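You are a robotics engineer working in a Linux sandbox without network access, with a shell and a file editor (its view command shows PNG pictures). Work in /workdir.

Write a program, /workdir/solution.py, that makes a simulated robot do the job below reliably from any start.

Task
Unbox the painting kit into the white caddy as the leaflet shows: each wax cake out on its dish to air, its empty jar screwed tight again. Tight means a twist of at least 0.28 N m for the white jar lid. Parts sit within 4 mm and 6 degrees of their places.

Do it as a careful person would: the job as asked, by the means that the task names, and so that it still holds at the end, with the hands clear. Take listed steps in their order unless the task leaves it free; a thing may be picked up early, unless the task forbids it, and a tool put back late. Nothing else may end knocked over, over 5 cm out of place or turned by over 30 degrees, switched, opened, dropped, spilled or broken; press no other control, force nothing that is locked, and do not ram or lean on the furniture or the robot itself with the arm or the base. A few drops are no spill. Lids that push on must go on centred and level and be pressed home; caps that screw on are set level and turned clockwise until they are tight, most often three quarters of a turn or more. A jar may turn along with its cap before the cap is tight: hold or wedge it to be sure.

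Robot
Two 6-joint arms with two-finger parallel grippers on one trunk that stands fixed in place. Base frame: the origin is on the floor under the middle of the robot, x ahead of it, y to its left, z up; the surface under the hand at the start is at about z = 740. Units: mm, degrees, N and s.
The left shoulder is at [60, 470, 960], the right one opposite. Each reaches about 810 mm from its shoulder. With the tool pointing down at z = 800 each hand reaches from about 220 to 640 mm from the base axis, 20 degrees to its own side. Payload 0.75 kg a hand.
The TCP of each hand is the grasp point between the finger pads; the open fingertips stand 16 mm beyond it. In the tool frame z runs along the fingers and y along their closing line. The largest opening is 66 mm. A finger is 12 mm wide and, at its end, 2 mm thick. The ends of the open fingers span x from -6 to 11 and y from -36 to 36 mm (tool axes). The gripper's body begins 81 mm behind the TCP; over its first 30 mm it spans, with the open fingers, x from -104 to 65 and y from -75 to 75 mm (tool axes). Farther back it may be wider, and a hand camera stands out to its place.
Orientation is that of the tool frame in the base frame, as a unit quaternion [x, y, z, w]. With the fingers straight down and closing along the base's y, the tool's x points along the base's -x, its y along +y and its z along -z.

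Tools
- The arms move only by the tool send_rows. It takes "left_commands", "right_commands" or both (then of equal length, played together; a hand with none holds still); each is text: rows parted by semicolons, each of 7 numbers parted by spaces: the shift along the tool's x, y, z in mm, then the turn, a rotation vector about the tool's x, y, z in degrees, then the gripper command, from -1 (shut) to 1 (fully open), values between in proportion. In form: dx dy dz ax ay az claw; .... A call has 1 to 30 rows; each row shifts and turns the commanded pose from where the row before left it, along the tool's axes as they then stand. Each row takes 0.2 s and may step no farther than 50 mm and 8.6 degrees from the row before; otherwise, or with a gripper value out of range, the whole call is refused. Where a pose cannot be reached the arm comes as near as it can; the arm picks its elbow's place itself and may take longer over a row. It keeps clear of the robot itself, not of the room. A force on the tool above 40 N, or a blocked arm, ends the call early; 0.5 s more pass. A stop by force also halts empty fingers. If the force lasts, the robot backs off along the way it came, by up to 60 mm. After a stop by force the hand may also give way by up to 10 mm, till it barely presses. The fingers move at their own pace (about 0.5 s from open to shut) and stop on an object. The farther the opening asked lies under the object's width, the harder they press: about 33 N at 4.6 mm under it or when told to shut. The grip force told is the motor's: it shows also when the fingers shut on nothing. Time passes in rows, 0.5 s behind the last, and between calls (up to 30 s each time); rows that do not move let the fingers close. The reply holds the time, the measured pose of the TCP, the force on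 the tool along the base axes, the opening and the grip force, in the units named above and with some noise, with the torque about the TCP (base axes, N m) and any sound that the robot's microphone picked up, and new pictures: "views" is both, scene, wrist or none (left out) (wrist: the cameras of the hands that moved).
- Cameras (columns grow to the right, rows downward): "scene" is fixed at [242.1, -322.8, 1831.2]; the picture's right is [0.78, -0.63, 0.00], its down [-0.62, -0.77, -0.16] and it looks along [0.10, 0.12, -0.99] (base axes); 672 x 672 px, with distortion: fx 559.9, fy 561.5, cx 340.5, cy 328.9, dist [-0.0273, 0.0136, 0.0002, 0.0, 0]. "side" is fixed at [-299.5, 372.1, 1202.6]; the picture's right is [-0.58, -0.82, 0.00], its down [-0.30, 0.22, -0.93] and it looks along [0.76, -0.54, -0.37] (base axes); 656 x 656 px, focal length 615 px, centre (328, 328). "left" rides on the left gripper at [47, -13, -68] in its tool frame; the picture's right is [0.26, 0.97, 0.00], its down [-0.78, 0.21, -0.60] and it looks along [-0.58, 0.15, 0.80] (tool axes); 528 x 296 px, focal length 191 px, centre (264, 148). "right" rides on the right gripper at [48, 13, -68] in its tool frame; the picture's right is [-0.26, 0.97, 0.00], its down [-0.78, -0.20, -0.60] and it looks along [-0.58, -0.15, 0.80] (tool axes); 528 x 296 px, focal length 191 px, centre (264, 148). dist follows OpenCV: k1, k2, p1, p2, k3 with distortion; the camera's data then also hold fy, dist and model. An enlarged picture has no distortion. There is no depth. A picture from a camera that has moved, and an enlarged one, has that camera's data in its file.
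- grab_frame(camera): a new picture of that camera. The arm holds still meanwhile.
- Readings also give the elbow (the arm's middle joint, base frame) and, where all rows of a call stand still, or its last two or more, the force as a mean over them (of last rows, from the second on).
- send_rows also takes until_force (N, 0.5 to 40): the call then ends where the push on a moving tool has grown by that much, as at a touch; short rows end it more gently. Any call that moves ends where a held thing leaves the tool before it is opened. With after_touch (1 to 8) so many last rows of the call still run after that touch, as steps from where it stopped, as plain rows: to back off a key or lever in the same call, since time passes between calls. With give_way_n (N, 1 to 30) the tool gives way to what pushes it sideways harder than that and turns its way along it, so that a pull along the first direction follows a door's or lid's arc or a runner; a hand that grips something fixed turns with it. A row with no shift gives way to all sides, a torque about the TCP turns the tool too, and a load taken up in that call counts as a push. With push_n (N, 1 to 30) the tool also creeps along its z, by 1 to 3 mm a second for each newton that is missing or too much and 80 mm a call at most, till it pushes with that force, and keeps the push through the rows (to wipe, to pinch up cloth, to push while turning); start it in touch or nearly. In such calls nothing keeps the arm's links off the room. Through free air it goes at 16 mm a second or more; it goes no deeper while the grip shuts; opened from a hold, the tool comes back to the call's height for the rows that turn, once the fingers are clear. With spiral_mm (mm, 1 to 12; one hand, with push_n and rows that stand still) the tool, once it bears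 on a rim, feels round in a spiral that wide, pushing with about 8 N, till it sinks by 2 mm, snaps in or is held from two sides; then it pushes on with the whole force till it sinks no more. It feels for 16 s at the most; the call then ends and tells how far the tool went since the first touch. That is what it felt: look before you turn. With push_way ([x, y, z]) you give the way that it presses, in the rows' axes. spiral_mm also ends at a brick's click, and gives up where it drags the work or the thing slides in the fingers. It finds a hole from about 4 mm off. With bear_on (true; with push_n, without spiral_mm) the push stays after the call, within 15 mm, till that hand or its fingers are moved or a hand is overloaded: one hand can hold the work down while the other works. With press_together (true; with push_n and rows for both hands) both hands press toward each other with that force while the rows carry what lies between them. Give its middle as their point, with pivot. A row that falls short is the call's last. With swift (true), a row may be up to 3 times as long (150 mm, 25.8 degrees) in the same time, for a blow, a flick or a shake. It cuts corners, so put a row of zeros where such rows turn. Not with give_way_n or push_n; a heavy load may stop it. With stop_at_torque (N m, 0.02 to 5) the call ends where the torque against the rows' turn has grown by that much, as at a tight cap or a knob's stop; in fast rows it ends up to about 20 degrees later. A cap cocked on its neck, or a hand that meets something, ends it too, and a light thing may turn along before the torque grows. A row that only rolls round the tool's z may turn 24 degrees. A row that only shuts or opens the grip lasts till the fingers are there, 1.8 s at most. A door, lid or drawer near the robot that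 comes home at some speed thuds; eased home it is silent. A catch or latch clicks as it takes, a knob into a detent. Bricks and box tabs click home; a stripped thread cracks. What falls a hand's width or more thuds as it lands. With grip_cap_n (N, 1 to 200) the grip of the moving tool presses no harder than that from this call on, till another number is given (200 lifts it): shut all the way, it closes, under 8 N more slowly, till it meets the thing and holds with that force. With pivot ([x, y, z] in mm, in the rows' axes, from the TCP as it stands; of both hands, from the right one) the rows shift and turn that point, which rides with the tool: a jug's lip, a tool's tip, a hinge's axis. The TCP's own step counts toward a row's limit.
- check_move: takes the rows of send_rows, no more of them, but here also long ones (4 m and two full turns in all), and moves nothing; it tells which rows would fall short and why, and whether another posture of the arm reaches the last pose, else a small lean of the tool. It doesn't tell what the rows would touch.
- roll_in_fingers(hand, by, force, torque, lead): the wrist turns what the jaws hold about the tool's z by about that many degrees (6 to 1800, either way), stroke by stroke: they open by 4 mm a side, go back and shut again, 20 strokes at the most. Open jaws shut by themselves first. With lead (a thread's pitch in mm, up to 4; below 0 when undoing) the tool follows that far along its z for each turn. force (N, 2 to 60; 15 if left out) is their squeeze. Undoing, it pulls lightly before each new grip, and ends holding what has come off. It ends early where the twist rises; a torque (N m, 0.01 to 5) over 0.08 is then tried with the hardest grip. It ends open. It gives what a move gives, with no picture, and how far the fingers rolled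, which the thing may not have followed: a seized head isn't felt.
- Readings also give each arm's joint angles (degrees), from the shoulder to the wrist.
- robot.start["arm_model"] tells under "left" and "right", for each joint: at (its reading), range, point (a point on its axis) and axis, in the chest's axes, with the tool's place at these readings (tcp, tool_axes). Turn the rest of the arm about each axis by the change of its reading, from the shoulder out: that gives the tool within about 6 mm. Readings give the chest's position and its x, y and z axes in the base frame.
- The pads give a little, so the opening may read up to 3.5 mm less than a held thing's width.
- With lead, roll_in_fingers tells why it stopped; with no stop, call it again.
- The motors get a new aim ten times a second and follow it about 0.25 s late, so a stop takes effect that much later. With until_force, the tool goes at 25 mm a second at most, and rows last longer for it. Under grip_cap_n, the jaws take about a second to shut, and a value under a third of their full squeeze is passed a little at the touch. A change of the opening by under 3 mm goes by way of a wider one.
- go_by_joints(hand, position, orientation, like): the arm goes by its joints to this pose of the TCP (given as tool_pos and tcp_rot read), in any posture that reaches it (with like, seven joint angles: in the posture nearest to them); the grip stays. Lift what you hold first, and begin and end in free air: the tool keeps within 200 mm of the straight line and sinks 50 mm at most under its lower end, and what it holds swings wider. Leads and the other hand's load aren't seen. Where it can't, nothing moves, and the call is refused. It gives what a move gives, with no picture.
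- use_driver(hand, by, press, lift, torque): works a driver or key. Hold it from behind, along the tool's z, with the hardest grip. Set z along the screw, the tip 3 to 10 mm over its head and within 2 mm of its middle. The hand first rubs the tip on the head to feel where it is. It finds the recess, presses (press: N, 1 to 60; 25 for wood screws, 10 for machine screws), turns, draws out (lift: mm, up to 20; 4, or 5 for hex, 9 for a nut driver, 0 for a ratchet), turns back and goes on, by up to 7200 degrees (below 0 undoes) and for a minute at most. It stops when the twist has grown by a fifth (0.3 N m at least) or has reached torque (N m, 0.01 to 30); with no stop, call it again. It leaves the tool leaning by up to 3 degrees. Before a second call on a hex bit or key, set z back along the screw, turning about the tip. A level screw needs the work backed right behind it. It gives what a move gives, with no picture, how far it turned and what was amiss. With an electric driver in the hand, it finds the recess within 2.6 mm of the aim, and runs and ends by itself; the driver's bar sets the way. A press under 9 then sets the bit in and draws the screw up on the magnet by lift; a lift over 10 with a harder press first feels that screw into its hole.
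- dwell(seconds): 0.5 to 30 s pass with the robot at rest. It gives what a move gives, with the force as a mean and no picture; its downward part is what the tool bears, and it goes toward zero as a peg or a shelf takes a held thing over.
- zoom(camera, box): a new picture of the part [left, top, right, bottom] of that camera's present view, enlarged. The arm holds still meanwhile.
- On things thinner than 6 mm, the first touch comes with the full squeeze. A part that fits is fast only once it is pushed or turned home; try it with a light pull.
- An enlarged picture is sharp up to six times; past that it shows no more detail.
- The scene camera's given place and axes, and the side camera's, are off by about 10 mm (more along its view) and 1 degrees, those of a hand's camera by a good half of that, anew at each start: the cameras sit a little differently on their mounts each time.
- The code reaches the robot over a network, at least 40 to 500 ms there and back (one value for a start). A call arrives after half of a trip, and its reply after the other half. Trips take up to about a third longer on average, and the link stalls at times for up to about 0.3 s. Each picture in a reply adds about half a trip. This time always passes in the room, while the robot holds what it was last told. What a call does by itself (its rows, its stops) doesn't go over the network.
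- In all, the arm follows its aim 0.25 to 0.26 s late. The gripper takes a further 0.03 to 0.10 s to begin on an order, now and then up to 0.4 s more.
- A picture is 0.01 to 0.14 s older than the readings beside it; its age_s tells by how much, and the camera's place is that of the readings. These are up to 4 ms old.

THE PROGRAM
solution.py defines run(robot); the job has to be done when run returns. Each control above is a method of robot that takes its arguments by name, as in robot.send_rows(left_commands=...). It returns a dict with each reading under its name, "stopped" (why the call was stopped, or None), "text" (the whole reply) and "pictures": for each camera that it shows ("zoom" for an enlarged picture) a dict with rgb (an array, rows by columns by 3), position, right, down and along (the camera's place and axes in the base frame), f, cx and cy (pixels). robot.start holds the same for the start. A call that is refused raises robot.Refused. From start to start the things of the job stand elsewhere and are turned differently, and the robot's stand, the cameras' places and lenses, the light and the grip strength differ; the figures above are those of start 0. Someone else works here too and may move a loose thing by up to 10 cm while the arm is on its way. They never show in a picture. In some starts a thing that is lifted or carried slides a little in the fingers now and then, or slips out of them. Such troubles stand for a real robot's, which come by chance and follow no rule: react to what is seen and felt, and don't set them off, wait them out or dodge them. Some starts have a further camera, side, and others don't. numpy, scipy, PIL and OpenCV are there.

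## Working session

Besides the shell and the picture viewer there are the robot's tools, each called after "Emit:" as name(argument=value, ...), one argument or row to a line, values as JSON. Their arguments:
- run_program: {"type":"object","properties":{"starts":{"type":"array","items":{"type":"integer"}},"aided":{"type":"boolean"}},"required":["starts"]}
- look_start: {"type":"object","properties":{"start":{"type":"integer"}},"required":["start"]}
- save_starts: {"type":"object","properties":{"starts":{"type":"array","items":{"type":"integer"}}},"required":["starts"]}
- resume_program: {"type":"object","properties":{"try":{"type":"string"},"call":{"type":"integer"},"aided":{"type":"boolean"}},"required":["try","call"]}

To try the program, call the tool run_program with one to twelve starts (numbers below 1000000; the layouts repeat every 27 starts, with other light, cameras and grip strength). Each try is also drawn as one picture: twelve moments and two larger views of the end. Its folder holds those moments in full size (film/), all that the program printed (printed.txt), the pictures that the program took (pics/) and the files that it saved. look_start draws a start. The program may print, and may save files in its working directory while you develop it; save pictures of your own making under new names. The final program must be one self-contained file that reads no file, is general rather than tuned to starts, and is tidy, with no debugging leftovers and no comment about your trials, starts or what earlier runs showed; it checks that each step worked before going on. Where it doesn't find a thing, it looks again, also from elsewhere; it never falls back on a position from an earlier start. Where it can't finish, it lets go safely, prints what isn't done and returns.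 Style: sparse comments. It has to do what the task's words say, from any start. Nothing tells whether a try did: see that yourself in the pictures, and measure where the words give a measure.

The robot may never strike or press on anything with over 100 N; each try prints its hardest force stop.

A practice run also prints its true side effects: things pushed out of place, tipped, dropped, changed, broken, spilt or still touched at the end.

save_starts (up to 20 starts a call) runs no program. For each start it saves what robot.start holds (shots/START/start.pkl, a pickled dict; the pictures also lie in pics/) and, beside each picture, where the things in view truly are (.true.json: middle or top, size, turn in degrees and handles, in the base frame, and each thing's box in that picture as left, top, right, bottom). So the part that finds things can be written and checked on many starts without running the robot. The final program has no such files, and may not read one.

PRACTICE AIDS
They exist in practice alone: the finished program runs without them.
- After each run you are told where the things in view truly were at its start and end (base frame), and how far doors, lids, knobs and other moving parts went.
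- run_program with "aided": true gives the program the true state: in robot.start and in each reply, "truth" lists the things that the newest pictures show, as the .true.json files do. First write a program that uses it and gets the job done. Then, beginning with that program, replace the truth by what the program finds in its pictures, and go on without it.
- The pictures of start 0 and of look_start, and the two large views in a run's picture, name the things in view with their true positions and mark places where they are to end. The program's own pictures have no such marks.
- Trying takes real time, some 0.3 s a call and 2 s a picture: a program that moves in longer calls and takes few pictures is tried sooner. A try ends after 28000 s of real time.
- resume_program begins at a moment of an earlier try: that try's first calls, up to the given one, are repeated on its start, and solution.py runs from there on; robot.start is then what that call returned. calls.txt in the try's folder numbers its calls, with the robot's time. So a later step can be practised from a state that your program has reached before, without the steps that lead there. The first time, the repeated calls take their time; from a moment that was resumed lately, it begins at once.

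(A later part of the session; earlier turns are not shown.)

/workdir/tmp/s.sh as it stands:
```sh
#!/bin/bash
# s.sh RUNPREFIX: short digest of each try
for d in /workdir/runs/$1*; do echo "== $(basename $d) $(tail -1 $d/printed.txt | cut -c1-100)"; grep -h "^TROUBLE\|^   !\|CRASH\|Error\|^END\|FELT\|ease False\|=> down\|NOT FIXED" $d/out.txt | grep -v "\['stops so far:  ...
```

Emit:
run_program(
  starts=[28,33,46,47,48,49,50,51,38,40,41,52],
  aided=true,
)

```text
start 28: the program ran to its end; ended at 608 s after 393 calls; force stops 0; side effects: none; picture: runs/027_start28/film.png
truly, at the start (base frame, mm): wax jar middle [288.0, 363.0, 758.0], turned 166.0 degrees; pink wax cake middle [315.0, 275.0, 758.0], turned -90.0 degrees; lilac sorting tray middle [400.0, 227.0, 761.0], turned -90.0 degrees; pink placing pen middle [377.0, -282.0, 778.0], turned 90.0 degrees; pink drill tube middle [261.0, -146.0, 776.0], turned -9.0 degrees; wax jar middle [320.0, 230.0, 767.0], turned 66.0 degrees; blue wax cake middle [315.0, 179.0, 758.0], turned -90.0 degrees; lilac sorting tray middle [480.0, 227.0, 761.0], turned -90.0 degrees; blue placing pen middle [377.0, -392.0, 778.0], turned 90.0 degrees; blue drill tube middle [552.0, -431.0, 776.0], turned -156.0 degrees; guarded tweezers middle [377.0, -337.0, 774.0], turned 90.0 degrees; white jar lid middle [288.0, 366.0, 769.0], turned 166.0 degrees; white jar lid middle [320.0, 230.0, 778.0], turned 66.0 degrees; white desk caddy middle [420.0, -55.0, 775.0], turned -90.0 degrees; purple kit carton middle [395.0, 227.0, 759.0], turned -90.0 degrees; unboxing project board middle [395.0, -55.0, 744.0], turned -90.0 degrees
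truly, at the end (base frame, mm): wax jar middle [358.0, -160.0, 771.0], turned 24.0 degrees; pink wax cake middle [359.0, -19.0, 766.0], turned 153.0 degrees; lilac sorting tray middle [418.0, 8.0, 768.0], turned -90.0 degrees; pink placing pen middle [485.0, -3.0, 817.0], turned -115.0 degrees; pink drill tube middle [485.0, 49.0, 803.0], turned 173.0 degrees; wax jar middle [359.0, 49.0, 771.0], turned -140.0 degrees; blue wax cake middle [358.0, -90.0, 766.0], turned 144.0 degrees; lilac sorting tray middle [419.0, -117.0, 768.0], turned 90.0 degrees; blue placing pen middle [484.0, -107.0, 817.0], turned -130.0 degrees; blue drill tube middle [484.0, -161.0, 803.0], turned 70.0 degrees; guarded tweezers middle [485.0, -54.0, 817.0], turned -90.0 degrees; white jar lid middle [358.0, -160.0, 782.0], turned 24.0 degrees; white jar lid middle [359.0, 49.0, 782.0], turned -140.0 degrees; purple kit carton middle [395.0, 227.0, 759.0], turned -90.0 degrees; upturned carton top middle [395.0, -337.0, 763.0], turned -90.0 degrees; unboxing project board middle [395.0, -55.0, 744.0], turned -90.0 degrees
All parts are in the caddy, and both lids are tight.

start 33: the program ran to its end; ended at 619 s after 389 calls; force stops 0; side effects: none; picture: runs/027_start33/film.png
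truly, at the start (base frame, mm): wax jar middle [359.0, 73.0, 763.0], turned -63.0 degrees; pink wax cake middle [415.0, 275.0, 758.0], turned -90.0 degrees; lilac sorting tray middle [492.0, 177.0, 761.0], turned -97.0 degrees; pink placing pen middle [477.0, -283.0, 778.0], turned 90.0 degrees; pink drill tube middle [388.0, -307.0, 780.0], turned 90.0 degrees; wax jar middle [533.0, 268.0, 767.0], turned 37.0 degrees; blue wax cake middle [415.0, 179.0, 758.0], turned -90.0 degrees; lilac sorting tray middle [585.0, 185.0, 761.0], turned -178.0 degrees; blue placing pen middle [477.0, -393.0, 778.0], turned 90.0 degrees; blue drill tube middle [686.0, -368.0, 767.0], turned 170.0 degrees; guarded tweezers middle [477.0, -337.0, 774.0], turned 90.0 degrees; white jar lid middle [359.0, 73.0, 774.0], turned -63.0 degrees; white jar lid middle [533.0, 268.0, 778.0], turned 37.0 degrees; purple kit carton middle [495.0, 227.0, 759.0], turned -90.0 degrees; unboxing project board middle [495.0, -55.0, 744.0], turned -90.0 degrees; white desk caddy middle [520.0, -55.0, 775.0], turned -90.0 degrees
truly, at the end (base frame, mm): wax jar middle [461.0, -158.0, 771.0], turned 35.0 degrees; pink wax cake middle [460.0, -18.0, 766.0], turned 142.0 degrees; lilac sorting tray middle [519.0, 8.0, 768.0], turned -90.0 degrees; pink placing pen middle [586.0, -3.0, 817.0], turned -51.0 degrees; pink drill tube middle [586.0, 50.0, 803.0], turned -74.0 degrees; wax jar middle [460.0, 51.0, 771.0], turned -118.0 degrees; blue wax cake middle [458.0, -90.0, 766.0], turned -1.0 degrees; lilac sorting tray middle [519.0, -117.0, 768.0], turned 90.0 degrees; blue placing pen middle [587.0, -106.0, 817.0], turned -104.0 degrees; blue drill tube middle [586.0, -160.0, 803.0], turned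 -154.0 degrees; guarded tweezers middle [586.0, -55.0, 817.0], turned -91.0 degrees; white jar lid middle [461.0, -158.0, 782.0], turned 35.0 degrees; white jar lid middle [460.0, 51.0, 782.0], turned -118.0 degrees
All parts are in the caddy, and both lids are tight.

start 46: the program ran to its end; ended at 746 s after 447 calls; force stops 0; side effects: none; picture: runs/027_start46/film.png
truly, at the start (base frame, mm): wax jar middle [282.0, 358.0, 759.0], turned -106.0 degrees; pink wax cake middle [315.0, 275.0, 758.0], turned -90.0 degrees; lilac sorting tray middle [407.0, 191.0, 761.0], turned 93.0 degrees; pink placing pen middle [377.0, -283.0, 778.0], turned 90.0 degrees; pink drill tube middle [287.0, -389.0, 780.0], turned -87.0 degrees; wax jar middle [286.0, -58.0, 763.0], turned 121.0 degrees; blue wax cake middle [315.0, 179.0, 758.0], turned -90.0 degrees; lilac sorting tray middle [480.0, 227.0, 761.0], turned -90.0 degrees; blue placing pen middle [377.0, -393.0, 778.0], turned 90.0 degrees; blue drill tube middle [308.0, -245.0, 780.0], turned -52.0 degrees; guarded tweezers middle [377.0, -337.0, 774.0], turned 90.0 degrees; white jar lid middle [282.0, 362.0, 770.0], turned -106.0 degrees; white jar lid middle [286.0, -58.0, 774.0], turned 121.0 degrees; white desk caddy middle [420.0, -55.0, 775.0], turned -90.0 degrees; unboxing project board middle [395.0, -55.0, 744.0], turned -90.0 degrees; purple kit carton middle [395.0, 227.0, 759.0], turned -90.0 degrees
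truly, at the end (base frame, mm): wax jar middle [359.0, 49.0, 771.0], turned 173.0 degrees; pink wax cake middle [359.0, -18.0, 766.0], turned 177.0 degrees; lilac sorting tray middle [418.0, -117.0, 768.0], turned 90.0 degrees; pink placing pen middle [486.0, -3.0, 817.0], turned -121.0 degrees; pink drill tube middle [485.0, 49.0, 803.0], turned 92.0 degrees; wax jar middle [360.0, -159.0, 771.0], turned 103.0 degrees; blue wax cake middle [358.0, -89.0, 766.0], turned 38.0 degrees; lilac sorting tray middle [419.0, 6.0, 768.0], turned -90.0 degrees; blue placing pen middle [485.0, -107.0, 817.0], turned -127.0 degrees; blue drill tube middle [485.0, -160.0, 803.0], turned -79.0 degrees; guarded tweezers middle [485.0, -55.0, 817.0], turned -89.0 degrees; white jar lid middle [359.0, 49.0, 782.0], turned 173.0 degrees; white jar lid middle [360.0, -159.0, 782.0], turned 103.0 degrees; purple kit carton middle [395.0, 227.0, 759.0], turned -90.0 degrees; upturned carton top middle [395.0, -337.0, 763.0], turned -90.0 degrees; unboxing project board middle [395.0, -55.0, 744.0], turned -90.0 degrees
All parts are in the caddy, and both lids are tight.

start 47: the program ran to its end; ended at 627 s after 386 calls; force stops 0; side effects: none; picture: runs/027_start47/film.png
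truly, at the start (base frame, mm): wax jar middle [279.0, -20.0, 763.0], turned -38.0 degrees; pink wax cake middle [315.0, 275.0, 758.0], turned -90.0 degrees; lilac sorting tray middle [366.0, 171.0, 761.0], turned -94.0 degrees; pink placing pen middle [377.0, -283.0, 778.0], turned 90.0 degrees; pink drill tube middle [441.0, -500.0, 767.0], turned -138.0 degrees; wax jar middle [278.0, -113.0, 763.0], turned 75.0 degrees; blue wax cake middle [315.0, 179.0, 758.0], turned -90.0 degrees; lilac sorting tray middle [498.0, 196.0, 761.0], turned 95.0 degrees; blue placing pen middle [377.0, -393.0, 778.0], turned 90.0 degrees; blue drill tube middle [586.0, -267.0, 753.0], turned -85.0 degrees; guarded tweezers middle [377.0, -337.0, 774.0], turned 90.0 degrees; white jar lid middle [279.0, -20.0, 774.0], turned -38.0 degrees; white jar lid middle [278.0, -113.0, 774.0], turned 75.0 degrees; white desk caddy middle [420.0, -55.0, 775.0], turned -90.0 degrees; unboxing project board middle [395.0, -55.0, 744.0], turned -90.0 degrees; upturned carton top middle [395.0, -337.0, 763.0], turned -90.0 degrees
truly, at the end (base frame, mm): wax jar middle [358.0, -161.0, 771.0], turned 126.0 degrees; pink wax cake middle [358.0, -18.0, 766.0], turned 179.0 degrees; lilac sorting tray middle [419.0, 7.0, 768.0], turned 90.0 degrees; pink placing pen middle [485.0, -4.0, 817.0], turned -112.0 degrees; pink drill tube middle [485.0, 49.0, 803.0], turned 92.0 degrees; wax jar middle [358.0, 49.0, 771.0], turned -46.0 degrees; blue wax cake middle [358.0, -90.0, 766.0], turned 42.0 degrees; lilac sorting tray middle [418.0, -118.0, 768.0], turned 90.0 degrees; blue placing pen middle [484.0, -106.0, 817.0], turned -137.0 degrees; blue drill tube middle [486.0, -160.0, 803.0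], turned 80.0 degrees; guarded tweezers middle [485.0, -55.0, 817.0], turned -90.0 degrees; white jar lid middle [358.0, -161.0, 782.0], turned 126.0 degrees; white jar lid middle [358.0, 49.0, 782.0], turned -46.0 degrees; purple kit carton middle [395.0, 227.0, 759.0], turned -90.0 degrees; upturned carton top middle [395.0, -340.0, 763.0], turned -90.0 degrees; unboxing project board middle [395.0, -55.0, 744.0], turned -90.0 degrees
All parts are in the caddy, and both lids are tight.

start 48: the program ran to its end; ended at 792 s after 379 calls; force stops 0; side effects: none; picture: runs/027_start48/film.png
truly, at the start (base frame, mm): wax jar middle [280.0, 253.0, 767.0], turned -148.0 degrees; pink wax cake middle [314.0, 275.0, 758.0], turned -90.0 degrees; lilac sorting tray middle [373.0, 265.0, 761.0], turned 179.0 degrees; pink placing pen middle [377.0, -283.0, 778.0], turned 90.0 degrees; pink drill tube middle [531.0, -480.0, 767.0], turned 159.0 degrees; wax jar middle [364.0, 358.0, 759.0], turned -20.0 degrees; blue wax cake middle [315.0, 179.0, 758.0], turned -90.0 degrees; lilac sorting tray middle [460.0, 287.0, 761.0], turned -92.0 degrees; blue placing pen middle [377.0, -393.0, 778.0], turned 90.0 degrees; blue drill tube middle [287.0, -359.0, 780.0], turned -170.0 degrees; guarded tweezers middle [377.0, -337.0, 774.0], turned 90.0 degrees; white jar lid middle [280.0, 253.0, 778.0], turned -148.0 degrees; white jar lid middle [364.0, 362.0, 770.0], turned -20.0 degrees; purple kit carton middle [395.0, 227.0, 759.0], turned -90.0 degrees; unboxing project board middle [395.0, -55.0, 744.0], turned -90.0 degrees; white desk caddy middle [420.0, -55.0, 775.0], turned -90.0 degrees
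truly, at the end (base frame, mm): wax jar middle [358.0, 49.0, 771.0], turned 43.0 degrees; pink wax cake middle [358.0, -20.0, 766.0], turned 68.0 degrees; lilac sorting tray middle [418.0, 5.0, 768.0], turned -90.0 degrees; pink placing pen middle [483.0, -5.0, 817.0], turned -117.0 degrees; pink drill tube middle [484.0, 47.0, 803.0], turned -79.0 degrees; wax jar middle [358.0, -162.0, 771.0], turned 166.0 degrees; blue wax cake middle [357.0, -91.0, 766.0], turned 39.0 degrees; lilac sorting tray middle [417.0, -119.0, 768.0], turned 90.0 degrees; blue placing pen middle [484.0, -110.0, 817.0], turned -131.0 degrees; blue drill tube middle [484.0, -162.0, 803.0], turned -82.0 degrees; guarded tweezers middle [484.0, -58.0, 817.0], turned -90.0 degrees; white jar lid middle [358.0, 49.0, 782.0], turned 43.0 degrees; white jar lid middle [358.0, -162.0, 782.0], turned 166.0 degrees; purple kit carton middle [395.0, 227.0, 759.0], turned -90.0 degrees; upturned carton top middle [395.0, -339.0, 763.0], turned -90.0 degrees; unboxing project board middle [395.0, -55.0, 744.0], turned -90.0 degrees
All parts are in the caddy, and both lids are tight.

start 49: the program did not end by itself; ended at 500 s after 273 calls; force stops 1, the hardest at 44 N; side effects: none; picture: runs/027_start49/film.png
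truly, at the start (base frame, mm): wax jar middle [490.0, 94.0, 767.0], turned 27.0 degrees; pink wax cake middle [365.0, 225.0, 758.0], turned -90.0 degrees; lilac sorting tray middle [359.0, 155.0, 761.0], turned 90.0 degrees; pink placing pen middle [427.0, -333.0, 778.0], turned 90.0 degrees; pink drill tube middle [597.0, -445.0, 776.0], turned 82.0 degrees; wax jar middle [324.0, 315.0, 754.0], turned 98.0 degrees; blue wax cake middle [363.0, 129.0, 762.0], turned -89.0 degrees; lilac sorting tray middle [505.0, 222.0, 761.0], turned -163.0 degrees; blue placing pen middle [427.0, -443.0, 778.0], turned 90.0 degrees; blue drill tube middle [546.0, -421.0, 780.0], turned 135.0 degrees; guarded tweezers middle [427.0, -387.0, 774.0], turned 90.0 degrees; white jar lid middle [490.0, 94.0, 778.0], turned 27.0 degrees; white jar lid middle [324.0, 315.0, 765.0], turned 98.0 degrees; upturned carton top middle [445.0, -387.0, 763.0], turned -90.0 degrees; purple kit carton middle [445.0, 177.0, 759.0], turned -90.0 degrees; white desk caddy middle [470.0, -105.0, 775.0], turned -90.0 degrees
truly, at the end (base frame, mm): wax jar middle [413.0, 3.0, 773.0], turned 15.0 degrees; pink wax cake middle [418.0, -69.0, 769.0], turned 97.0 degrees; lilac sorting tray middle [377.0, -152.0, 773.0], turned 169.0 degrees; pink placing pen middle [428.0, -331.0, 778.0], turned 90.0 degrees; pink drill tube middle [598.0, -444.0, 776.0], turned 82.0 degrees; wax jar middle [324.0, 316.0, 754.0], turned 98.0 degrees; blue wax cake middle [397.0, -153.0, 774.0], turned -8.0 degrees; lilac sorting tray middle [506.0, 223.0, 761.0], turned -163.0 degrees; blue placing pen middle [428.0, -441.0, 778.0], turned 90.0 degrees; blue drill tube middle [547.0, -420.0, 780.0], turned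 135.0 degrees; guarded tweezers middle [428.0, -385.0, 774.0], turned 90.0 degrees; white jar lid middle [412.0, 4.0, 784.0], turned 15.0 degrees; white jar lid middle [324.0, 316.0, 765.0], turned 98.0 degrees; purple kit carton middle [446.0, 178.0, 759.0], turned -90.0 degrees; pink t-shirt middle [614.0, 435.0, 776.0], its own corners (two of the hem, then the upper outer ends) [[607.0, 499.0, 745.0], [594.0, 467.0, 746.0], [633.0, 357.0, 745.0], [582.0, 513.0, 746.0]], the middle of its top edge [646.0, 494.0, 777.0], 20% lying open; white washing basket middle [715.0, 440.0, 770.0], turned -90.0 degrees

start 50: the program ran to its end; ended at 757 s after 375 calls; force stops 0; side effects: none; picture: runs/027_start50/film.png
truly, at the start (base frame, mm): wax jar middle [331.0, 366.0, 754.0], turned -128.0 degrees; pink wax cake middle [365.0, 275.0, 758.0], turned -90.0 degrees; lilac sorting tray middle [440.0, 256.0, 761.0], turned 77.0 degrees; pink placing pen middle [427.0, -283.0, 778.0], turned 90.0 degrees; pink drill tube middle [593.0, -143.0, 776.0], turned -19.0 degrees; wax jar middle [324.0, 43.0, 763.0], turned 84.0 degrees; blue wax cake middle [365.0, 179.0, 758.0], turned -90.0 degrees; lilac sorting tray middle [547.0, 250.0, 761.0], turned -100.0 degrees; blue placing pen middle [427.0, -393.0, 778.0], turned 90.0 degrees; blue drill tube middle [501.0, -487.0, 767.0], turned -54.0 degrees; guarded tweezers middle [427.0, -337.0, 774.0], turned 90.0 degrees; white jar lid middle [331.0, 366.0, 765.0], turned -128.0 degrees; white jar lid middle [324.0, 43.0, 774.0], turned 84.0 degrees; upturned carton top middle [445.0, -337.0, 763.0], turned -90.0 degrees; purple kit carton middle [445.0, 227.0, 759.0], turned -90.0 degrees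; unboxing project board middle [445.0, -55.0, 744.0], turned -90.0 degrees
truly, at the end (base frame, mm): wax jar middle [408.0, -159.0, 771.0], turned -64.0 degrees; pink wax cake middle [408.0, -19.0, 766.0], turned -17.0 degrees; lilac sorting tray middle [469.0, 7.0, 768.0], turned -90.0 degrees; pink placing pen middle [535.0, -3.0, 817.0], turned -107.0 degrees; pink drill tube middle [535.0, 50.0, 803.0], turned 10.0 degrees; wax jar middle [408.0, 50.0, 771.0], turned 105.0 degrees; blue wax cake middle [408.0, -90.0, 766.0], turned 55.0 degrees; lilac sorting tray middle [469.0, -117.0, 768.0], turned 90.0 degrees; blue placing pen middle [534.0, -107.0, 817.0], turned -117.0 degrees; blue drill tube middle [535.0, -160.0, 803.0], turned 175.0 degrees; guarded tweezers middle [535.0, -55.0, 817.0], turned -89.0 degrees; white jar lid middle [408.0, -159.0, 782.0], turned -64.0 degrees; white jar lid middle [408.0, 50.0, 782.0], turned 105.0 degrees; purple kit carton middle [445.0, 227.0, 759.0], turned -90.0 degrees
All parts are in the caddy, and both lids are tight.

start 51: the program ran to its end; ended at 977 s after 543 calls; force stops 0; side effects: none; picture: runs/027_start51/film.png
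truly, at the start (base frame, mm): wax jar middle [360.0, 217.0, 767.0], turned -123.0 degrees; pink wax cake middle [365.0, 275.0, 758.0], turned -90.0 degrees; lilac sorting tray middle [450.0, 227.0, 761.0], turned -90.0 degrees; pink placing pen middle [427.0, -283.0, 778.0], turned 90.0 degrees; pink drill tube middle [625.0, -146.0, 767.0], turned -106.0 degrees; wax jar middle [351.0, 142.0, 767.0], turned -105.0 degrees; blue wax cake middle [365.0, 179.0, 758.0], turned -90.0 degrees; lilac sorting tray middle [526.0, 275.0, 761.0], turned -100.0 degrees; blue placing pen middle [427.0, -393.0, 778.0], turned 90.0 degrees; blue drill tube middle [632.0, -275.0, 752.0], turned 90.0 degrees; guarded tweezers middle [427.0, -337.0, 774.0], turned 90.0 degrees; white jar lid middle [360.0, 217.0, 778.0], turned -123.0 degrees; white jar lid middle [351.0, 142.0, 778.0], turned -105.0 degrees; unboxing project board middle [445.0, -55.0, 744.0], turned -90.0 degrees; white desk caddy middle [470.0, -55.0, 775.0], turned -90.0 degrees; upturned carton top middle [445.0, -337.0, 763.0], turned -90.0 degrees
truly, at the end (base frame, mm): wax jar middle [409.0, 51.0, 771.0], turned 130.0 degrees; pink wax cake middle [410.0, -18.0, 766.0], turned 144.0 degrees; lilac sorting tray middle [469.0, 8.0, 768.0], turned 90.0 degrees; pink placing pen middle [536.0, -2.0, 817.0], turned -111.0 degrees; pink drill tube middle [536.0, 51.0, 803.0], turned -67.0 degrees; wax jar middle [410.0, -159.0, 771.0], turned -17.0 degrees; blue wax cake middle [411.0, -88.0, 766.0], turned 146.0 degrees; lilac sorting tray middle [469.0, -116.0, 768.0], turned 90.0 degrees; blue placing pen middle [536.0, -106.0, 817.0], turned -119.0 degrees; blue drill tube middle [535.0, -159.0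, 803.0], turned 30.0 degrees; guarded tweezers middle [535.0, -54.0, 817.0], turned -90.0 degrees; white jar lid middle [409.0, 51.0, 782.0], turned 130.0 degrees; white jar lid middle [410.0, -159.0, 782.0], turned -17.0 degrees; purple kit carton middle [445.0, 227.0, 759.0], turned -90.0 degrees
All parts are in the caddy, and both lids are tight.

start 38: the program did not end by itself; ended at 10 s after 11 calls; force stops 0; side effects: none; picture: runs/027_start38/film.png
truly, at the start (base frame, mm): wax jar middle [309.0, 313.0, 767.0], turned -15.0 degrees; pink wax cake middle [315.0, 275.0, 758.0], turned -90.0 degrees; lilac sorting tray middle [409.0, 253.0, 761.0], turned -84.0 degrees; pink placing pen middle [377.0, -282.0, 778.0], turned 90.0 degrees; pink drill tube middle [363.0, -488.0, 767.0], turned 170.0 degrees; wax jar middle [487.0, 309.0, 767.0], turned 131.0 degrees; blue wax cake middle [315.0, 179.0, 758.0], turned -90.0 degrees; lilac sorting tray middle [489.0, 219.0, 761.0], turned -95.0 degrees; blue placing pen middle [377.0, -392.0, 778.0], turned 90.0 degrees; blue drill tube middle [573.0, -237.0, 767.0], turned 9.0 degrees; guarded tweezers middle [377.0, -337.0, 774.0], turned 90.0 degrees; white jar lid middle [309.0, 313.0, 778.0], turned -15.0 degrees; white jar lid middle [487.0, 309.0, 778.0], turned 131.0 degrees; white desk caddy middle [420.0, -55.0, 775.0], turned -90.0 degrees; unboxing project board middle [395.0, -55.0, 744.0], turned -90.0 degrees; purple kit carton middle [395.0, 227.0, 759.0], turned -90.0 degrees
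truly, at the end (base frame, mm): wax jar middle [309.0, 313.0, 767.0], turned -15.0 degrees; pink wax cake middle [315.0, 275.0, 758.0], turned -90.0 degrees; lilac sorting tray middle [409.0, 253.0, 761.0], turned -84.0 degrees; pink placing pen middle [377.0, -282.0, 778.0], turned 90.0 degrees; pink drill tube middle [363.0, -488.0, 767.0], turned 170.0 degrees; wax jar middle [487.0, 309.0, 767.0], turned 131.0 degrees; blue wax cake middle [315.0, 179.0, 758.0], turned -90.0 degrees; lilac sorting tray middle [489.0, 219.0, 761.0], turned -95.0 degrees; blue placing pen middle [377.0, -392.0, 778.0], turned 90.0 degrees; blue drill tube middle [573.0, -237.0, 767.0], turned 9.0 degrees; guarded tweezers middle [377.0, -337.0, 774.0], turned 90.0 degrees; white jar lid middle [309.0, 313.0, 778.0], turned -15.0 degrees; white jar lid middle [487.0, 309.0, 778.0], turned 131.0 degrees; purple kit carton middle [395.0, 227.0, 759.0], turned -90.0 degrees; upturned carton top middle [395.0, -337.0, 763.0], turned -90.0 degrees; unboxing project board middle [395.0, -55.0, 744.0], turned -90.0 degrees

start 40: the program ran to its end; ended at 618 s after 398 calls; force stops 0; side effects: none; picture: runs/027_start40/film.png
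truly, at the start (base frame, mm): wax jar middle [305.0, 35.0, 763.0], turned 51.0 degrees; pink wax cake middle [365.0, 225.0, 758.0], turned -90.0 degrees; lilac sorting tray middle [403.0, 209.0, 761.0], turned -109.0 degrees; pink placing pen middle [427.0, -332.0, 778.0], turned 90.0 degrees; pink drill tube middle [481.0, -299.0, 780.0], turned 10.0 degrees; wax jar middle [511.0, 108.0, 767.0], turned 110.0 degrees; blue wax cake middle [365.0, 129.0, 758.0], turned -90.0 degrees; lilac sorting tray middle [530.0, 202.0, 761.0], turned -118.0 degrees; blue placing pen middle [427.0, -442.0, 778.0], turned 90.0 degrees; blue drill tube middle [566.0, -395.0, 780.0], turned 48.0 degrees; guarded tweezers middle [427.0, -387.0, 774.0], turned 90.0 degrees; white jar lid middle [305.0, 35.0, 774.0], turned 51.0 degrees; white jar lid middle [511.0, 108.0, 778.0], turned 110.0 degrees; purple kit carton middle [445.0, 177.0, 759.0], turned -90.0 degrees; unboxing project board middle [445.0, -105.0, 744.0], turned -90.0 degrees; white desk caddy middle [470.0, -105.0, 775.0], turned -90.0 degrees
truly, at the end (base frame, mm): wax jar middle [409.0, -211.0, 771.0], turned -160.0 degrees; pink wax cake middle [409.0, -69.0, 766.0], turned -167.0 degrees; lilac sorting tray middle [469.0, -167.0, 768.0], turned 90.0 degrees; pink placing pen middle [535.0, -52.0, 817.0], turned -20.0 degrees; pink drill tube middle [535.0, -1.0, 803.0], turned -30.0 degrees; wax jar middle [408.0, -1.0, 771.0], turned 98.0 degrees; blue wax cake middle [409.0, -141.0, 766.0], turned 12.0 degrees; lilac sorting tray middle [469.0, -44.0, 768.0], turned 90.0 degrees; blue placing pen middle [536.0, -156.0, 817.0], turned -21.0 degrees; blue drill tube middle [536.0, -210.0, 803.0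], turned -109.0 degrees; guarded tweezers middle [535.0, -105.0, 817.0], turned -90.0 degrees; white jar lid middle [409.0, -211.0, 782.0], turned -160.0 degrees; white jar lid middle [408.0, -1.0, 782.0], turned 98.0 degrees
All parts are in the caddy, and both lids are tight.

start 41: the program ran to its end; ended at 686 s after 438 calls; force stops 0; side effects: none; picture: runs/027_start41/film.png
truly, at the start (base frame, mm): wax jar middle [381.0, 259.0, 767.0], turned -158.0 degrees; pink wax cake middle [315.0, 225.0, 758.0], turned -90.0 degrees; lilac sorting tray middle [399.0, 135.0, 761.0], turned 179.0 degrees; pink placing pen middle [377.0, -333.0, 778.0], turned 90.0 degrees; pink drill tube middle [465.0, -396.0, 780.0], turned -85.0 degrees; wax jar middle [304.0, 263.0, 767.0], turned 129.0 degrees; blue wax cake middle [315.0, 129.0, 758.0], turned -90.0 degrees; lilac sorting tray middle [480.0, 177.0, 761.0], turned -90.0 degrees; blue placing pen middle [377.0, -443.0, 778.0], turned 90.0 degrees; blue drill tube middle [278.0, -363.0, 780.0], turned 118.0 degrees; guarded tweezers middle [377.0, -387.0, 774.0], turned 90.0 degrees; white jar lid middle [381.0, 259.0, 778.0], turned -158.0 degrees; white jar lid middle [304.0, 263.0, 778.0], turned 129.0 degrees; purple kit carton middle [395.0, 177.0, 759.0], turned -90.0 degrees; white desk caddy middle [420.0, -105.0, 775.0], turned -90.0 degrees; unboxing project board middle [395.0, -105.0, 744.0], turned -90.0 degrees
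truly, at the end (base frame, mm): wax jar middle [360.0, 1.0, 771.0], turned 68.0 degrees; pink wax cake middle [358.0, -68.0, 766.0], turned 142.0 degrees; lilac sorting tray middle [418.0, -43.0, 768.0], turned -90.0 degrees; pink placing pen middle [486.0, -53.0, 817.0], turned -130.0 degrees; pink drill tube middle [485.0, 0.0, 803.0], turned 37.0 degrees; wax jar middle [360.0, -210.0, 771.0], turned -166.0 degrees; blue wax cake middle [359.0, -141.0, 766.0], turned 44.0 degrees; lilac sorting tray middle [419.0, -167.0, 768.0], turned 90.0 degrees; blue placing pen middle [485.0, -157.0, 817.0], turned -142.0 degrees; blue drill tube middle [485.0, -211.0, 803.0], turned -45.0 degrees; guarded tweezers middle [485.0, -105.0, 817.0], turned -89.0 degrees; white jar lid middle [360.0, 1.0, 782.0], turned 68.0 degrees; white jar lid middle [360.0, -210.0, 782.0], turned -166.0 degrees; purple kit carton middle [395.0, 177.0, 759.0], turned -90.0 degrees; unboxing project board middle [395.0, -105.0, 744.0], turned -90.0 degrees; upturned carton top middle [395.0, -388.0, 763.0], turned -90.0 degrees
All parts are in the caddy, and both lids are tight.

start 52: the program did not end by itself; ended at 11 s after 11 calls; force stops 0; side effects: none; picture: runs/027_start52/film.png
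truly, at the start (base frame, mm): wax jar middle [368.0, 75.0, 763.0], turned -72.0 degrees; pink wax cake middle [415.0, 275.0, 758.0], turned -90.0 degrees; lilac sorting tray middle [484.0, 255.0, 761.0], turned -87.0 degrees; pink placing pen middle [477.0, -283.0, 778.0], turned 90.0 degrees; pink drill tube middle [653.0, -413.0, 776.0], turned 157.0 degrees; wax jar middle [589.0, 272.0, 767.0], turned 51.0 degrees; blue wax cake middle [415.0, 179.0, 758.0], turned -90.0 degrees; lilac sorting tray middle [572.0, 169.0, 761.0], turned -40.0 degrees; blue placing pen middle [477.0, -393.0, 778.0], turned 90.0 degrees; blue drill tube middle [598.0, -321.0, 780.0], turned -96.0 degrees; guarded tweezers middle [477.0, -337.0, 774.0], turned 90.0 degrees; white jar lid middle [368.0, 75.0, 774.0], turned -72.0 degrees; white jar lid middle [589.0, 272.0, 778.0], turned 51.0 degrees; unboxing project board middle [495.0, -55.0, 744.0], turned -90.0 degrees; purple kit carton middle [495.0, 227.0, 759.0], turned -90.0 degrees; white desk caddy middle [520.0, -55.0, 775.0], turned -90.0 degrees
truly, at the end (base frame, mm): wax jar middle [368.0, 75.0, 763.0], turned -72.0 degrees; pink wax cake middle [415.0, 275.0, 758.0], turned -90.0 degrees; lilac sorting tray middle [484.0, 255.0, 761.0], turned -87.0 degrees; pink placing pen middle [477.0, -283.0, 778.0], turned 90.0 degrees; pink drill tube middle [653.0, -413.0, 776.0], turned 157.0 degrees; wax jar middle [589.0, 272.0, 767.0], turned 51.0 degrees; blue wax cake middle [415.0, 179.0, 758.0], turned -90.0 degrees; lilac sorting tray middle [572.0, 169.0, 761.0], turned -40.0 degrees; blue placing pen middle [477.0, -393.0, 778.0], turned 90.0 degrees; blue drill tube middle [598.0, -321.0, 780.0], turned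 -96.0 degrees; guarded tweezers middle [477.0, -337.0, 774.0], turned 90.0 degrees; white jar lid middle [368.0, 75.0, 774.0], turned -72.0 degrees; white jar lid middle [589.0, 272.0, 778.0], turned 51.0 degrees
```

```bash
cd /workdir; for s in 38 52 49; do echo == $s; ls -la runs/027_start$s | head -12; cat runs/027_start$s/printed.txt | tail -5; tail -4 runs/027_start$s/calls.txt | cut -c1-200; tail -3 runs/027_start$s/out.txt | cut -c1-200; done; dmesg 2>/dev/null | tail -5; free -m; cat /sys/fs/cgroup/memory.events 2>/dev/null; ps aux --sort=-rss | head -5 | cut -c1-150
```

```text
== 38
total 900
drwxr-xr-x  4 agent agent   4096 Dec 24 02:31 .
drwxr-xr-x 80 agent agent   4096 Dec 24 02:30 ..
-rw-r--r--  1 agent agent    179 Jan  1  1970 calls.txt
drwxr-xr-x  2 agent agent   4096 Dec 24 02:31 film
-rw-r--r--  1 agent agent 766956 Jan  1  1970 film.png
-rw-r--r--  1 agent agent      0 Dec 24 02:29 out.txt
drwxr-xr-x  2 agent agent   4096 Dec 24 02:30 pics
-rw-r--r--  1 agent agent      0 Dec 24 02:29 printed.txt
-rw-r--r--  1 agent agent 130146 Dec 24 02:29 solution.py
8 8.9 s zoom
9 9.4 s zoom
10 9.7 s zoom
11 10.0 s zoom
== 52
total 932
drwxr-xr-x  4 agent agent   4096 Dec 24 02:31 .
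drwxr-xr-x 80 agent agent   4096 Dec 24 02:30 ..
-rw-r--r--  1 agent agent    180 Jan  1  1970 calls.txt
drwxr-xr-x  2 agent agent   4096 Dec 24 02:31 film
-rw-r--r--  1 agent agent 798851 Jan  1  1970 film.png
-rw-r--r--  1 agent agent      0 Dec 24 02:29 out.txt
drwxr-xr-x  2 agent agent   4096 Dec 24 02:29 pics
-rw-r--r--  1 agent agent      0 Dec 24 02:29 printed.txt
-rw-r--r--  1 agent agent 130146 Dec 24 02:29 solution.py
8 9.3 s zoom
9 9.7 s zoom
10 10.1 s zoom
11 10.5 s zoom
== 49
total 1180
drwxr-xr-x  4 agent agent    4096 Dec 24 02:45 .
drwxr-xr-x 80 agent agent    4096 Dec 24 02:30 ..
-rw-r--r--  1 agent agent    5773 Jan  1  1970 calls.txt
drwxr-xr-x  2 agent agent    4096 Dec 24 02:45 film
-rw-r--r--  1 agent agent 1020011 Jan  1  1970 film.png
-rw-r--r--  1 agent agent   21956 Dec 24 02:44 out.txt
drwxr-xr-x  2 agent agent    4096 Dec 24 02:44 pics
-rw-r--r--  1 agent agent       0 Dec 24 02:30 printed.txt
-rw-r--r--  1 agent agent  130146 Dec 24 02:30 solution.py
270 488.3 s send_rows
271 488.5 s grab_frame
272 498.8 s send_rows
273 500.2 s send_rows
  seek jar q 0.89 shown 1.00 tint 1.00 [-58.19 109.72 772.42] tilt 0.1 err [-1.19  1.72 -2.08] true tilt 6 yaw 15.0 
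  => placed [2.48 0.08 0.1 ]
TRANSFER 271 t 488.3 real 860 jar left 24 24 [-145.89  419.79  755.49] -> [-134.86   32.55  764.5 ]  0+0 q [ 41.  29. 115. -18.  56. -28.] [  68.   50.   69.  -19.   40. -146.]
               total        used        free      shared  buff/cache   available
Mem:            3984         359        3596          13         258        3625
Swap:              0           0           0
USER       PID %CPU %MEM    VSZ   RSS TTY      STAT START   TIME COMMAND
root         1  0.4  0.3  67308 14336 ?        S<Ll Dec23   2:14 /process_api --firecracker-init --addr 0.0.0.0:2024 --max-ws-buffer-size 32768 --bloc
agent     8701  0.0  0.1   7112  4236 ?        R    02:58   0:00 ps aux --sort=-rss
agent     8703  0.0  0.0   7696  3352 ?        S    02:58   0:00 cut -c1-150
```

```bash
cd /workdir && tmp/s.sh 027 130 | grep -v "NOT FIXED" | head -90; cat src/f_overhead.py
```

```text
== 027_start28 All parts are in the caddy, and both lids are tight.
  => down [0.44 0.15 0.09]
TROUBLE 303 Trouble the blue pen has moved
TROUBLE 319 Replan the blue pen is not where it was thought to be
END 607.8 392 []
== 027_start33 All parts are in the caddy, and both lids are tight.
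  => down [1.22 0.08 0.28]
END 617.7 386 []
== 027_start38 
== 027_start40 All parts are in the caddy, and both lids are tight.
  => down [0.31 0.06 0.19]
  ease False (43.7, 1.5) (0.5 -0.6 51.1 F0) (-1.1 0.1 44.6 F0) (-0.3 0.2 43.1 F3) (0.2 0.6 41.8 F2) (-0.8 -1.1 38.3 F2) (-0.4 -0.2
END 617.2 394 []
== 027_start41 All parts are in the caddy, and both lids are tight.
  => down [0.68 0.2  0.04]
TROUBLE 197 Replan the lilac tray is not where it was thought to be
TROUBLE 199 Replan the lilac tray is not where it was thought to be
TROUBLE 205 Replan the lilac tray is not where it was thought to be
  => down [0.14 0.03 0.2 ]
TROUBLE 298 Replan the blue tube is not where it was thought to be
  ease False (43.7, 1.5) (-1.4 -2.8 48.4 F0) (-0.8 -1.5 44.7 F1) (0.4 0.3 44.3 F1) (1.2 1.6 44.2 F2) (1.0 1.2 44.0 F2) (0.6 -1.1 4
  ease False (43.7, 1.5) (-1.3 0.4 51.5 F0) (-1.2 -1.9 43.3 F2) (-0.3 -0.1 43.8 F1) (-0.1 0.7 42.5 F0) (0.4 0.9 42.6 F2) (-0.0 0.4
END 683.8 437 []
== 027_start46 All parts are in the caddy, and both lids are tight.
TROUBLE 112 Replan the jar is not where it was thought to be
TROUBLE 118 Replan the jar is not where it was thought to be
TROUBLE 121 Replan the jar is not where it was thought to be
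TROUBLE 124 Replan the jar is not where it was thought to be
TROUBLE 130 Replan the jar is not where it was thought to be
TROUBLE 133 Replan the jar is not where it was thought to be
TROUBLE 139 Replan the jar is not where it was thought to be
TROUBLE 141 Replan the jar is not where it was thought to be
TROUBLE 146 Trouble the jar has moved
TROUBLE 158 Replan the jar is not where it was thought to be
TROUBLE 163 Replan the jar is not where it was thought to be
TROUBLE 166 Replan the jar is not where it was thought to be
  => down [0.47 0.16 0.23]
END 744.2 446 []
== 027_start47 All parts are in the caddy, and both lids are tight.
  => down [0.87 0.14 0.41]
  => down [ 0.68  0.07 90.04]
END 625.5 385 []
== 027_start48 All parts are in the caddy, and both lids are tight.
TROUBLE 109 Trouble the jar has moved
  => down [0.84 0.06 0.03]
  ease False (24.7, 0.8) (-1.5 -1.2 29.8 F0) (-0.9 -1.8 25.4 F2) (-0.3 0.7 25.7 F1) (0.5 0.3 25.0 F2) (0.1 -0.3 23.8 F2) (0.2 -0.3
  FELT 20 [ -1.39  -4.27 -23.06   0.93  -0.56   1.86] [1.7 2.5 0. ]
END 786.2 378 []
== 027_start49 
  ease False (-0.3, 2.0) (0.4 -3.0 11.4 F0) (1.1 -4.4 10.5 F18) (1.8 -5.4 10.1 F22)
  ease False (-0.3, 2.0) (3.3 -0.3 8.1 F0) (3.7 -0.9 8.3 F15)
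  ease False (-0.3, 2.0) (-1.2 0.6 8.1 F0) (0.2 -2.1 7.8 F16)
  ease False (-0.3, 2.0) (-1.0 -0.1 8.0 F0) (-0.7 -1.2 7.7 F14)
TROUBLE 72 Trouble the blue wax cake does not go into its place
TROUBLE 75 Trouble the blue wax cake slipped out of the fingers
TROUBLE 95 Replan the blue wax cake is not where it was thought to be
TROUBLE 103 Replan the blue wax cake is not where it was thought to be
   ! 110 send_rows ['stopped in row 5 (right hand): the force on the tool passed its limit at 44 N (the readings are from after th
TROUBLE 114 Replan the blue wax cake is not where it was thought to be
TROUBLE 128 Trouble the fingers missed the blue wax cake
  => down [5.83 5.79 4.48]
TROUBLE 164 Replan the blue wax cake is not where it was thought to be
TROUBLE 178 Trouble the fingers missed the blue wax cake
TROUBLE 194 Replan the blue wax cake is not where it was thought to be
TROUBLE 198 Replan the blue wax cake is not where it was thought to be
TROUBLE 204 Replan the blue wax cake is not where it was thought to be
TROUBLE 215 Replan the blue wax cake is not where it was thought to be
== 027_start50 All parts are in the caddy, and both lids are tight.
  => down [2.28 0.17 0.15]
END 751.2 374 []
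== 027_start51 All parts are in the caddy, and both lids are tight.
TROUBLE 46 Trouble the blue wax cake is not to be seen
TROUBLE 65 Trouble the blue wax cake is not to be seen
   ! 86 send_rows ['stopped in row 6 (left hand): the held thing left the tool
TROUBLE 87 Trouble the left arm was stopped on its way
TROUBLE 172 Replan the jar is not where it was thought to be
TROUBLE 179 Trouble the fingers missed the jar
TROUBLE 195 Replan the jar is not where it was thought to be
TROUBLE 197 Replan the jar is not where it was thought to be
TROUBLE 199 Replan the jar is not where it was thought to be
TROUBLE 204 Trouble the jar has moved
TROUBLE 219 Replan the jar is not where it was thought to be
  => down [ 1.25  0.35 82.6 ]
  => down [0.66 0.18 0.06]
  => down [ 0.92  0.06 90.03]
END 974.3 542 []
== 027_start52 


# ---------------------------------------------------------------- the camera over the table

FIELD = vec(330, 580)


class Overhead:
    def __init__(self, rig):
        self.rig, self.gain = rig, 1.0
        self.to_work = Pose()

    def picture(self, box=None):
        if box is None:
            view = View(self.rig.call("grab_frame", camera="scene")["pictures"]["scene"], self.gain)
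        else:
            view = View(self.rig.call("zoom", camera="scene", box=[int(b) for b in box])["pictures"]["zoom"], self.gain)
        view.pose = self.to_work * view.told
        return view

    def close_up(self, point, reach):
        whole = self.picture()
        size = 2 * reach * whole.scale(point)
        corner = np.clip(whole.project(point) - size / 2, 0, whole.size - size)
        return self.picture(np.r_[corner, corner + size])

    def locate(self):
        """Finds the work frame; tells whether that worked."""
        view = self.picture()
        view.pose = find_layout(view)[0].inv() * view.told
        fit = self.rig.site.fit_camera(view, vec(25, 25, 25, 1.5, 1.5, 1.5), (6, 5, 4, 3, 2, 2))
        if fit is None or fit.share < 0.5:
            return False
        view.pose = view.pose.nudged(fit.x)
        self.to_work = view.pose * view.told.inv()
        self.gain = self.rig.site.colour_gain([view])
        return True

    def base_frame(self):
        """The base frame's pose in the work frame, as far as this camera's data tell it."""
        told = View(self.rig.robot.start["pictures"]["scene"]).told.p
        turn = about_z(heading(self.to_work.R[:, 0]))
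        return Pose((self.to_work(told) - turn @ told) * (1, 1, 0), turn)

    def mosaic(self, low=(-215, -470), high=(215, 470), tile=400.0, density=1.8):
        """One view straight down from the camera's place, sharp between the corners low and high."""
        whole = self.picture()
        grid = np.mgrid[low[0]:high[0]:20j, low[1]:high[1]:40j, DECK:DECK + 1].reshape(3, -1).T
        uv = whole.project(grid)
        uv = uv[whole.inside(uv)]
        first, span = uv.min(0) - 4, np.ptp(uv, axis=0) + 8
        counts = np.ceil(span / (tile * whole.scale(grid.mean(0))))
        size = (span / counts).max() + 8
        tiles = []
        for cell in np.unique((uv - first) // (span / counts), axis=0):
            corner = np.clip(first + (cell + 0.5) * span / counts - size / 2, 0, whole.size - size)
            tiles.append(self.picture(np.r_[corner, corner + size]))
        return stitch(whole, tiles, density)

    def refine(self, view):
        """Trims the camera's pose by the caddy and the board."""
        site, base = self.rig.site, view.pose
        e = site.edges(view)
        fit = fit_edges(lambda x: [(view, e, base.nudged(x), True)], np.zeros(6), vec(15, 15, 15, 1, 1, 1), (5, 3, 2, 2))
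        view.pose = base.nudged(fit.x)
        self.to_work = view.pose * base.inv() * self.to_work
        return fit


def intrinsics(view):
    return np.array([[view.f, 0, view.c[0]], [0, view.f, view.c[1]], [0, 0, 1]])


def stitch(whole, tiles, density):
    """Blends enlarged parts into the whole view, turned straight down."""
    eye, (rows, columns) = whole.pose.p, (2 * FIELD * density).astype(int).tolist()
    view = View({"rgb": np.zeros((rows, columns, 3), np.uint8), "position": eye, "right": -Y, "down": -X, "along": -Z,
                 "f": (eye[2] - DECK) * density, "cx": (FIELD[1] - eye[1]) * density, "cy": (FIELD[0] - eye[0]) * density})

    def warp(img, part, onto, flags=cv2.INTER_LINEAR):
        H = intrinsics(part) @ part.pose.R.T @ onto.pose.R @ np.linalg.inv(intrinsics(onto))
        return cv2.warpPerspective(img, H, onto.size.astype(int).tolist(), flags=cv2.WARP_INVERSE_MAP | flags)

    total = np.full((rows, columns), 1e-9, np.float32)
    for part in [whole] + tiles:
        inner = np.pad(np.ones(part.size[::-1].astype(int) - 6, np.uint8), 3)
        weight = cv2.distanceTransform(inner, cv2.DIST_C, 3) ** 3 * np.float32(1e-8 if part is whole else 1)
        exposure = cv2.blur(warp(whole.img, whole, part) + 5, (151, 151)) / cv2.blur(part.img + 5, (151, 151))
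        weight = warp(weight, part, view)
        view.img += warp(part.img * exposure, part, view, cv2.INTER_CUBIC).clip(0) * weight[..., None]
        total += weight
    view.img /= total[..., None]
    view.hidden = (total < 1e-7).astype(np.float32)
    return view
```

```bash
cd /workdir; sed -n 1,62p runs/027_start49/out.txt | cut -c1-190
```

```text
SURVEY 11 t 6.8 C [ 470. -105.    0.] []
     pink wax cake [-104.95  330.18  758.  ] tilt 0.0 err [0.05 0.18 0.  ] true tilt 0 yaw -90.0 
     blue wax cake [-106.78  234.29  762.05] tilt 0.0 err [0.22 0.29 0.05] true tilt 0 yaw -89.0 
     jar [ 19.8  198.51 768.51] tilt 0.0 err [-0.2  -0.49  0.01] true tilt 0 yaw 27.0 
     jar [-145.89  419.79  755.49] tilt 0.0 err [ 0.11 -0.21 -0.01] true tilt 0 yaw 98.0 
     lilac tray [ 34.92 326.89 761.05] tilt 0.1 err [-0.08 -0.11  0.05] true tilt 0 yaw -163.0 
     lilac tray [-111.27  259.95  761.04] tilt 0.0 err [-0.27 -0.05  0.04] true tilt 0 yaw 90.0 
     pink tube [ 126.97 -339.87  775.99] tilt 0.0 err [-0.03  0.13 -0.01] true tilt 0 yaw 82.0 
     blue tube [  75.97 -315.79  779.99] tilt 0.0 err [-0.03  0.21 -0.01] true tilt 0 yaw 135.0 
     pink pen [ -43.24 -227.79  777.4 ] tilt 90.0 err [-0.24  0.21 -0.6 ] true tilt 90 yaw 90.0 
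     blue pen [ -43.27 -337.91  777.4 ] tilt 90.0 err [-0.27  0.09 -0.6 ] true tilt 90 yaw 90.0 
     tweezers [ -43.05 -282.35  773.49] tilt 90.0 err [-0.05 -0.35 -0.51] true tilt 90 yaw 90.0 
TRANSFER 11 t 6.8 real 126 pink wax cake left 24 24 [-104.95  330.18  758.  ] -> [-61.  36. 766.] final 0+1 q [ 46.  38.  94. -16.  67. -30.] [ 53.  55.  58.  15.  46. 145.]
  grip 13 (40,) 40.0 0.1 F [-5.4  6.8 -1.6]
  grip 15 (66.0,) 66.1 0.1 F [0.3 1.  1. ]
  look 17 left  [ 1.17  7.46  1.92 -0.39  1.65  4.58] F [0.3 1.  1. ]
  look 19 left  [-0.06  1.05  0.14 -0.17  0.17 -0.05] F [-3.7  6.4 -0.7]
  look 21 left  [ 3.24 -0.07 -0.79  0.11 -0.2  -0.07] F [ 3.2 -4.6 -2.2]
  seek pink wax cake q 0.96 shown 1.00 tint 1.00 [-104.78  329.86  758.01] tilt 0.0 err [ 0.22 -0.14  0.01] true tilt 0 yaw -90.0 
  settle [-0.29 -0.25 -0.1 ] -> [-0.29 -0.25 -0.1   0.09  0.17 -0.07] 0.3 in 0 F [0.3 0.4 2.5]
  settle [-0.12  1.11  0.18] -> [-0.12  1.11  0.18  0.03  0.04  0.02] 0.6 in 0 F [-3.   3.5  1.8]
  look 24 left NOT FIXED [0. 0. 0. 0. 0. 0.] F [-3.   3.5  1.8]
  seek pink wax cake q 0.96 shown 1.00 tint 1.00 [-104.47  330.22  758.03] tilt 0.0 err [0.53 0.22 0.03] true tilt 0 yaw -90.0 
  settle [0.19 1.47 0.19] -> [-1.07  0.4  -0.48 -0.53  0.35  0.42] 1.1 in 3 F [-0.5  0.8  1.4]
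  grip 28 (0, 5) 27.8 7.0 F [-1.   0.8  2.4]
  look 32 left  [-1.76  0.57 -1.01  0.14  0.13 -0.05] F [-4.   5.7  1.1]
  hold q 0.75 shown 0.42 d [-0.12 -0.06  0.02  0.01 -0.    0.  ] w 27.8 [-62.96  35.14 791.59] tilt 0.4 err [ 0.04  0.14 -0.41] true tilt 2 yaw 96.0
  look 34 left  [-0.1  -0.28  0.42 -0.02 -0.01 -0.02] F [-0.2  0.2  1.5]
  hold q 0.61 shown 0.19 d [-0.04 -0.02 -0.01  0.    0.   -0.  ] w 27.8 [-59.36  34.81 780.55] tilt 0.3 err [ 0.64 -0.19 -0.45] true tilt 1 yaw 96.0
  ease True (np.float64(1.113435192928705), 1.5) (1.8 -0.9 11.2 F0) (0.8 -0.1 4.8 F1) (0.0 0.9 0.8 F1)
  grip 37 (41,) 40.9 0.1 F [-0.5 -0.4  1. ]
  look 39 left  [ 0.11 -0.12  0.11 -0.   -0.06 -0.03] F [ 1.7 -0.6 -3. ]
  seek pink wax cake q 0.96 shown 1.00 tint 1.00 [-61.72  36.68 765.94] tilt 0.0 err [ 0.28 -0.32 -0.06] true tilt 0 yaw 96.0 
  => placed [0.99 0.06 0.02]
TRANSFER 39 t 81.0 real 211 blue wax cake left 12 12 [-106.78  234.29  762.05] -> [-137.   60.  754.]  5+0 q [  54.   32.  103.  -16.   37. -124.] [ 61.  52.  64.   6.  52. 142.]
  look 43 left  [ 0.06  0.14  0.77 -0.22 -0.08 -0.12] F [ 0.5 -0.3  2. ]
  seek blue wax cake q 0.77 shown 1.00 tint 0.96 [-106.76  234.31  762.03] tilt 0.0 err [0.24 0.31 0.03] true tilt 0 yaw -89.0 
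  settle [ 0.73  1.48 -0.84] -> [-0.48  1.03 -0.72 -0.13  0.28 -0.04] 0.9 in 2 F [-1.   1.6  0.6]
  settle [-0.75  1.22 -1.62] -> [-0.75  1.22 -1.62  0.19  0.05  0.07] 0.8 in 0 F [ 0.  -0.5  1.9]
  look 48 left  [ 0.06  0.21  0.14 -0.03 -0.02 -0.02] F [ 0.  -0.5  1.9]
  seek blue wax cake q 0.87 shown 1.00 tint 0.99 [-106.85  234.54  762.06] tilt 0.0 err [0.15 0.54 0.06] true tilt 0 yaw -89.0 
  settle [-0.91  1.25 -1.74] -> [ 0.09  0.04  0.75  0.26 -0.11 -0.25] 0.8 in 2 F [-1.4  0.1  1.2]
  grip 51 (0, 5) 31.0 7.2 F [-1.2  2.2  2.7]
  look 55 left NOT FIXED [0. 0. 0. 0. 0. 0.] F [-2.4  4.9  1.8]
  hold q 0.39 shown 0.70 d [0. 0. 0. 0. 0. 0.] w 31.0 [-136.18   59.57  778.69] tilt 0.3 err [-1.18  0.57 -0.31] true tilt 1 yaw -172.0
  look 57 left NOT FIXED [0. 0. 0. 0. 0. 0.] F [-1.5  4.5  7.5]
  hold q 0.41 shown 0.72 d [ 0.28 -0.01  0.12 -0.   -0.01 -0.  ] w 32.2 [-136.69   57.03  765.66] tilt 0.7 err [-0.69  1.03  2.66] true tilt 18 yaw -170.0
  ease False (-0.3, 2.0) (0.4 -3.0 11.4 F0) (1.1 -4.4 10.5 F18) (1.8 -5.4 10.1 F22)
  look 62 left NOT FIXED [0. 0. 0. 0. 0. 0.] F [ 1.3 -1.6 12.6]
  hold q 0.58 shown 0.80 d [-0.49 -0.01  2.45  0.01  0.01  0.  ] w 32.5 [-133.75   59.75  762.36] tilt 0.7 err [-0.75  0.75 -0.64] true tilt 18 yaw -170.0
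  ease False (-0.3, 2.0) (3.3 -0.3 8.1 F0) (3.7 -0.9 8.3 F15)
  look 66 left NOT FIXED [0. 0. 0. 0. 0. 0.] F [-4.7  8.3 10.4]
  hold q 0.55 shown 0.80 d [-0.06 -0.01 -0.06  0.   -0.    0.  ] w 32.2 [-138.16   60.65  762.38] tilt 0.1 err [-1.16  0.65 -0.62] true tilt 18 yaw -171.0
  ease False (-0.3, 2.0) (-1.2 0.6 8.1 F0) (0.2 -2.1 7.8 F16)
  look 70 left NOT FIXED [0. 0. 0. 0. 0. 0.] F [-6.   9.3  9.7]
  hold q 0.59 shown 0.80 d [ 0.04 -0.06 -0.14  0.32  3.69 -0.03] w 32.2 [-138.04   60.2   762.3 ] tilt 3.5 err [-1.04  0.2  -0.7 ] true tilt 17 yaw -171.0
  ease False (-0.3, 2.0) (-1.0 -0.1 8.0 F0) (-0.7 -1.2 7.7 F14)
TROUBLE 72 Trouble the blue wax cake does not go into its place
  look 75 left NOT FIXED [0. 0. 0. 0. 0. 0.] F [-0.2  0.2  1.5]
TROUBLE 75 Trouble the blue wax cake slipped out of the fingers
  grip 76 (10.0,) 9.9 0.1 F [ 0.5 -0.4  1. ]
SURVEY 85 t 160.2 C [ 470. -105.    0.] []
```

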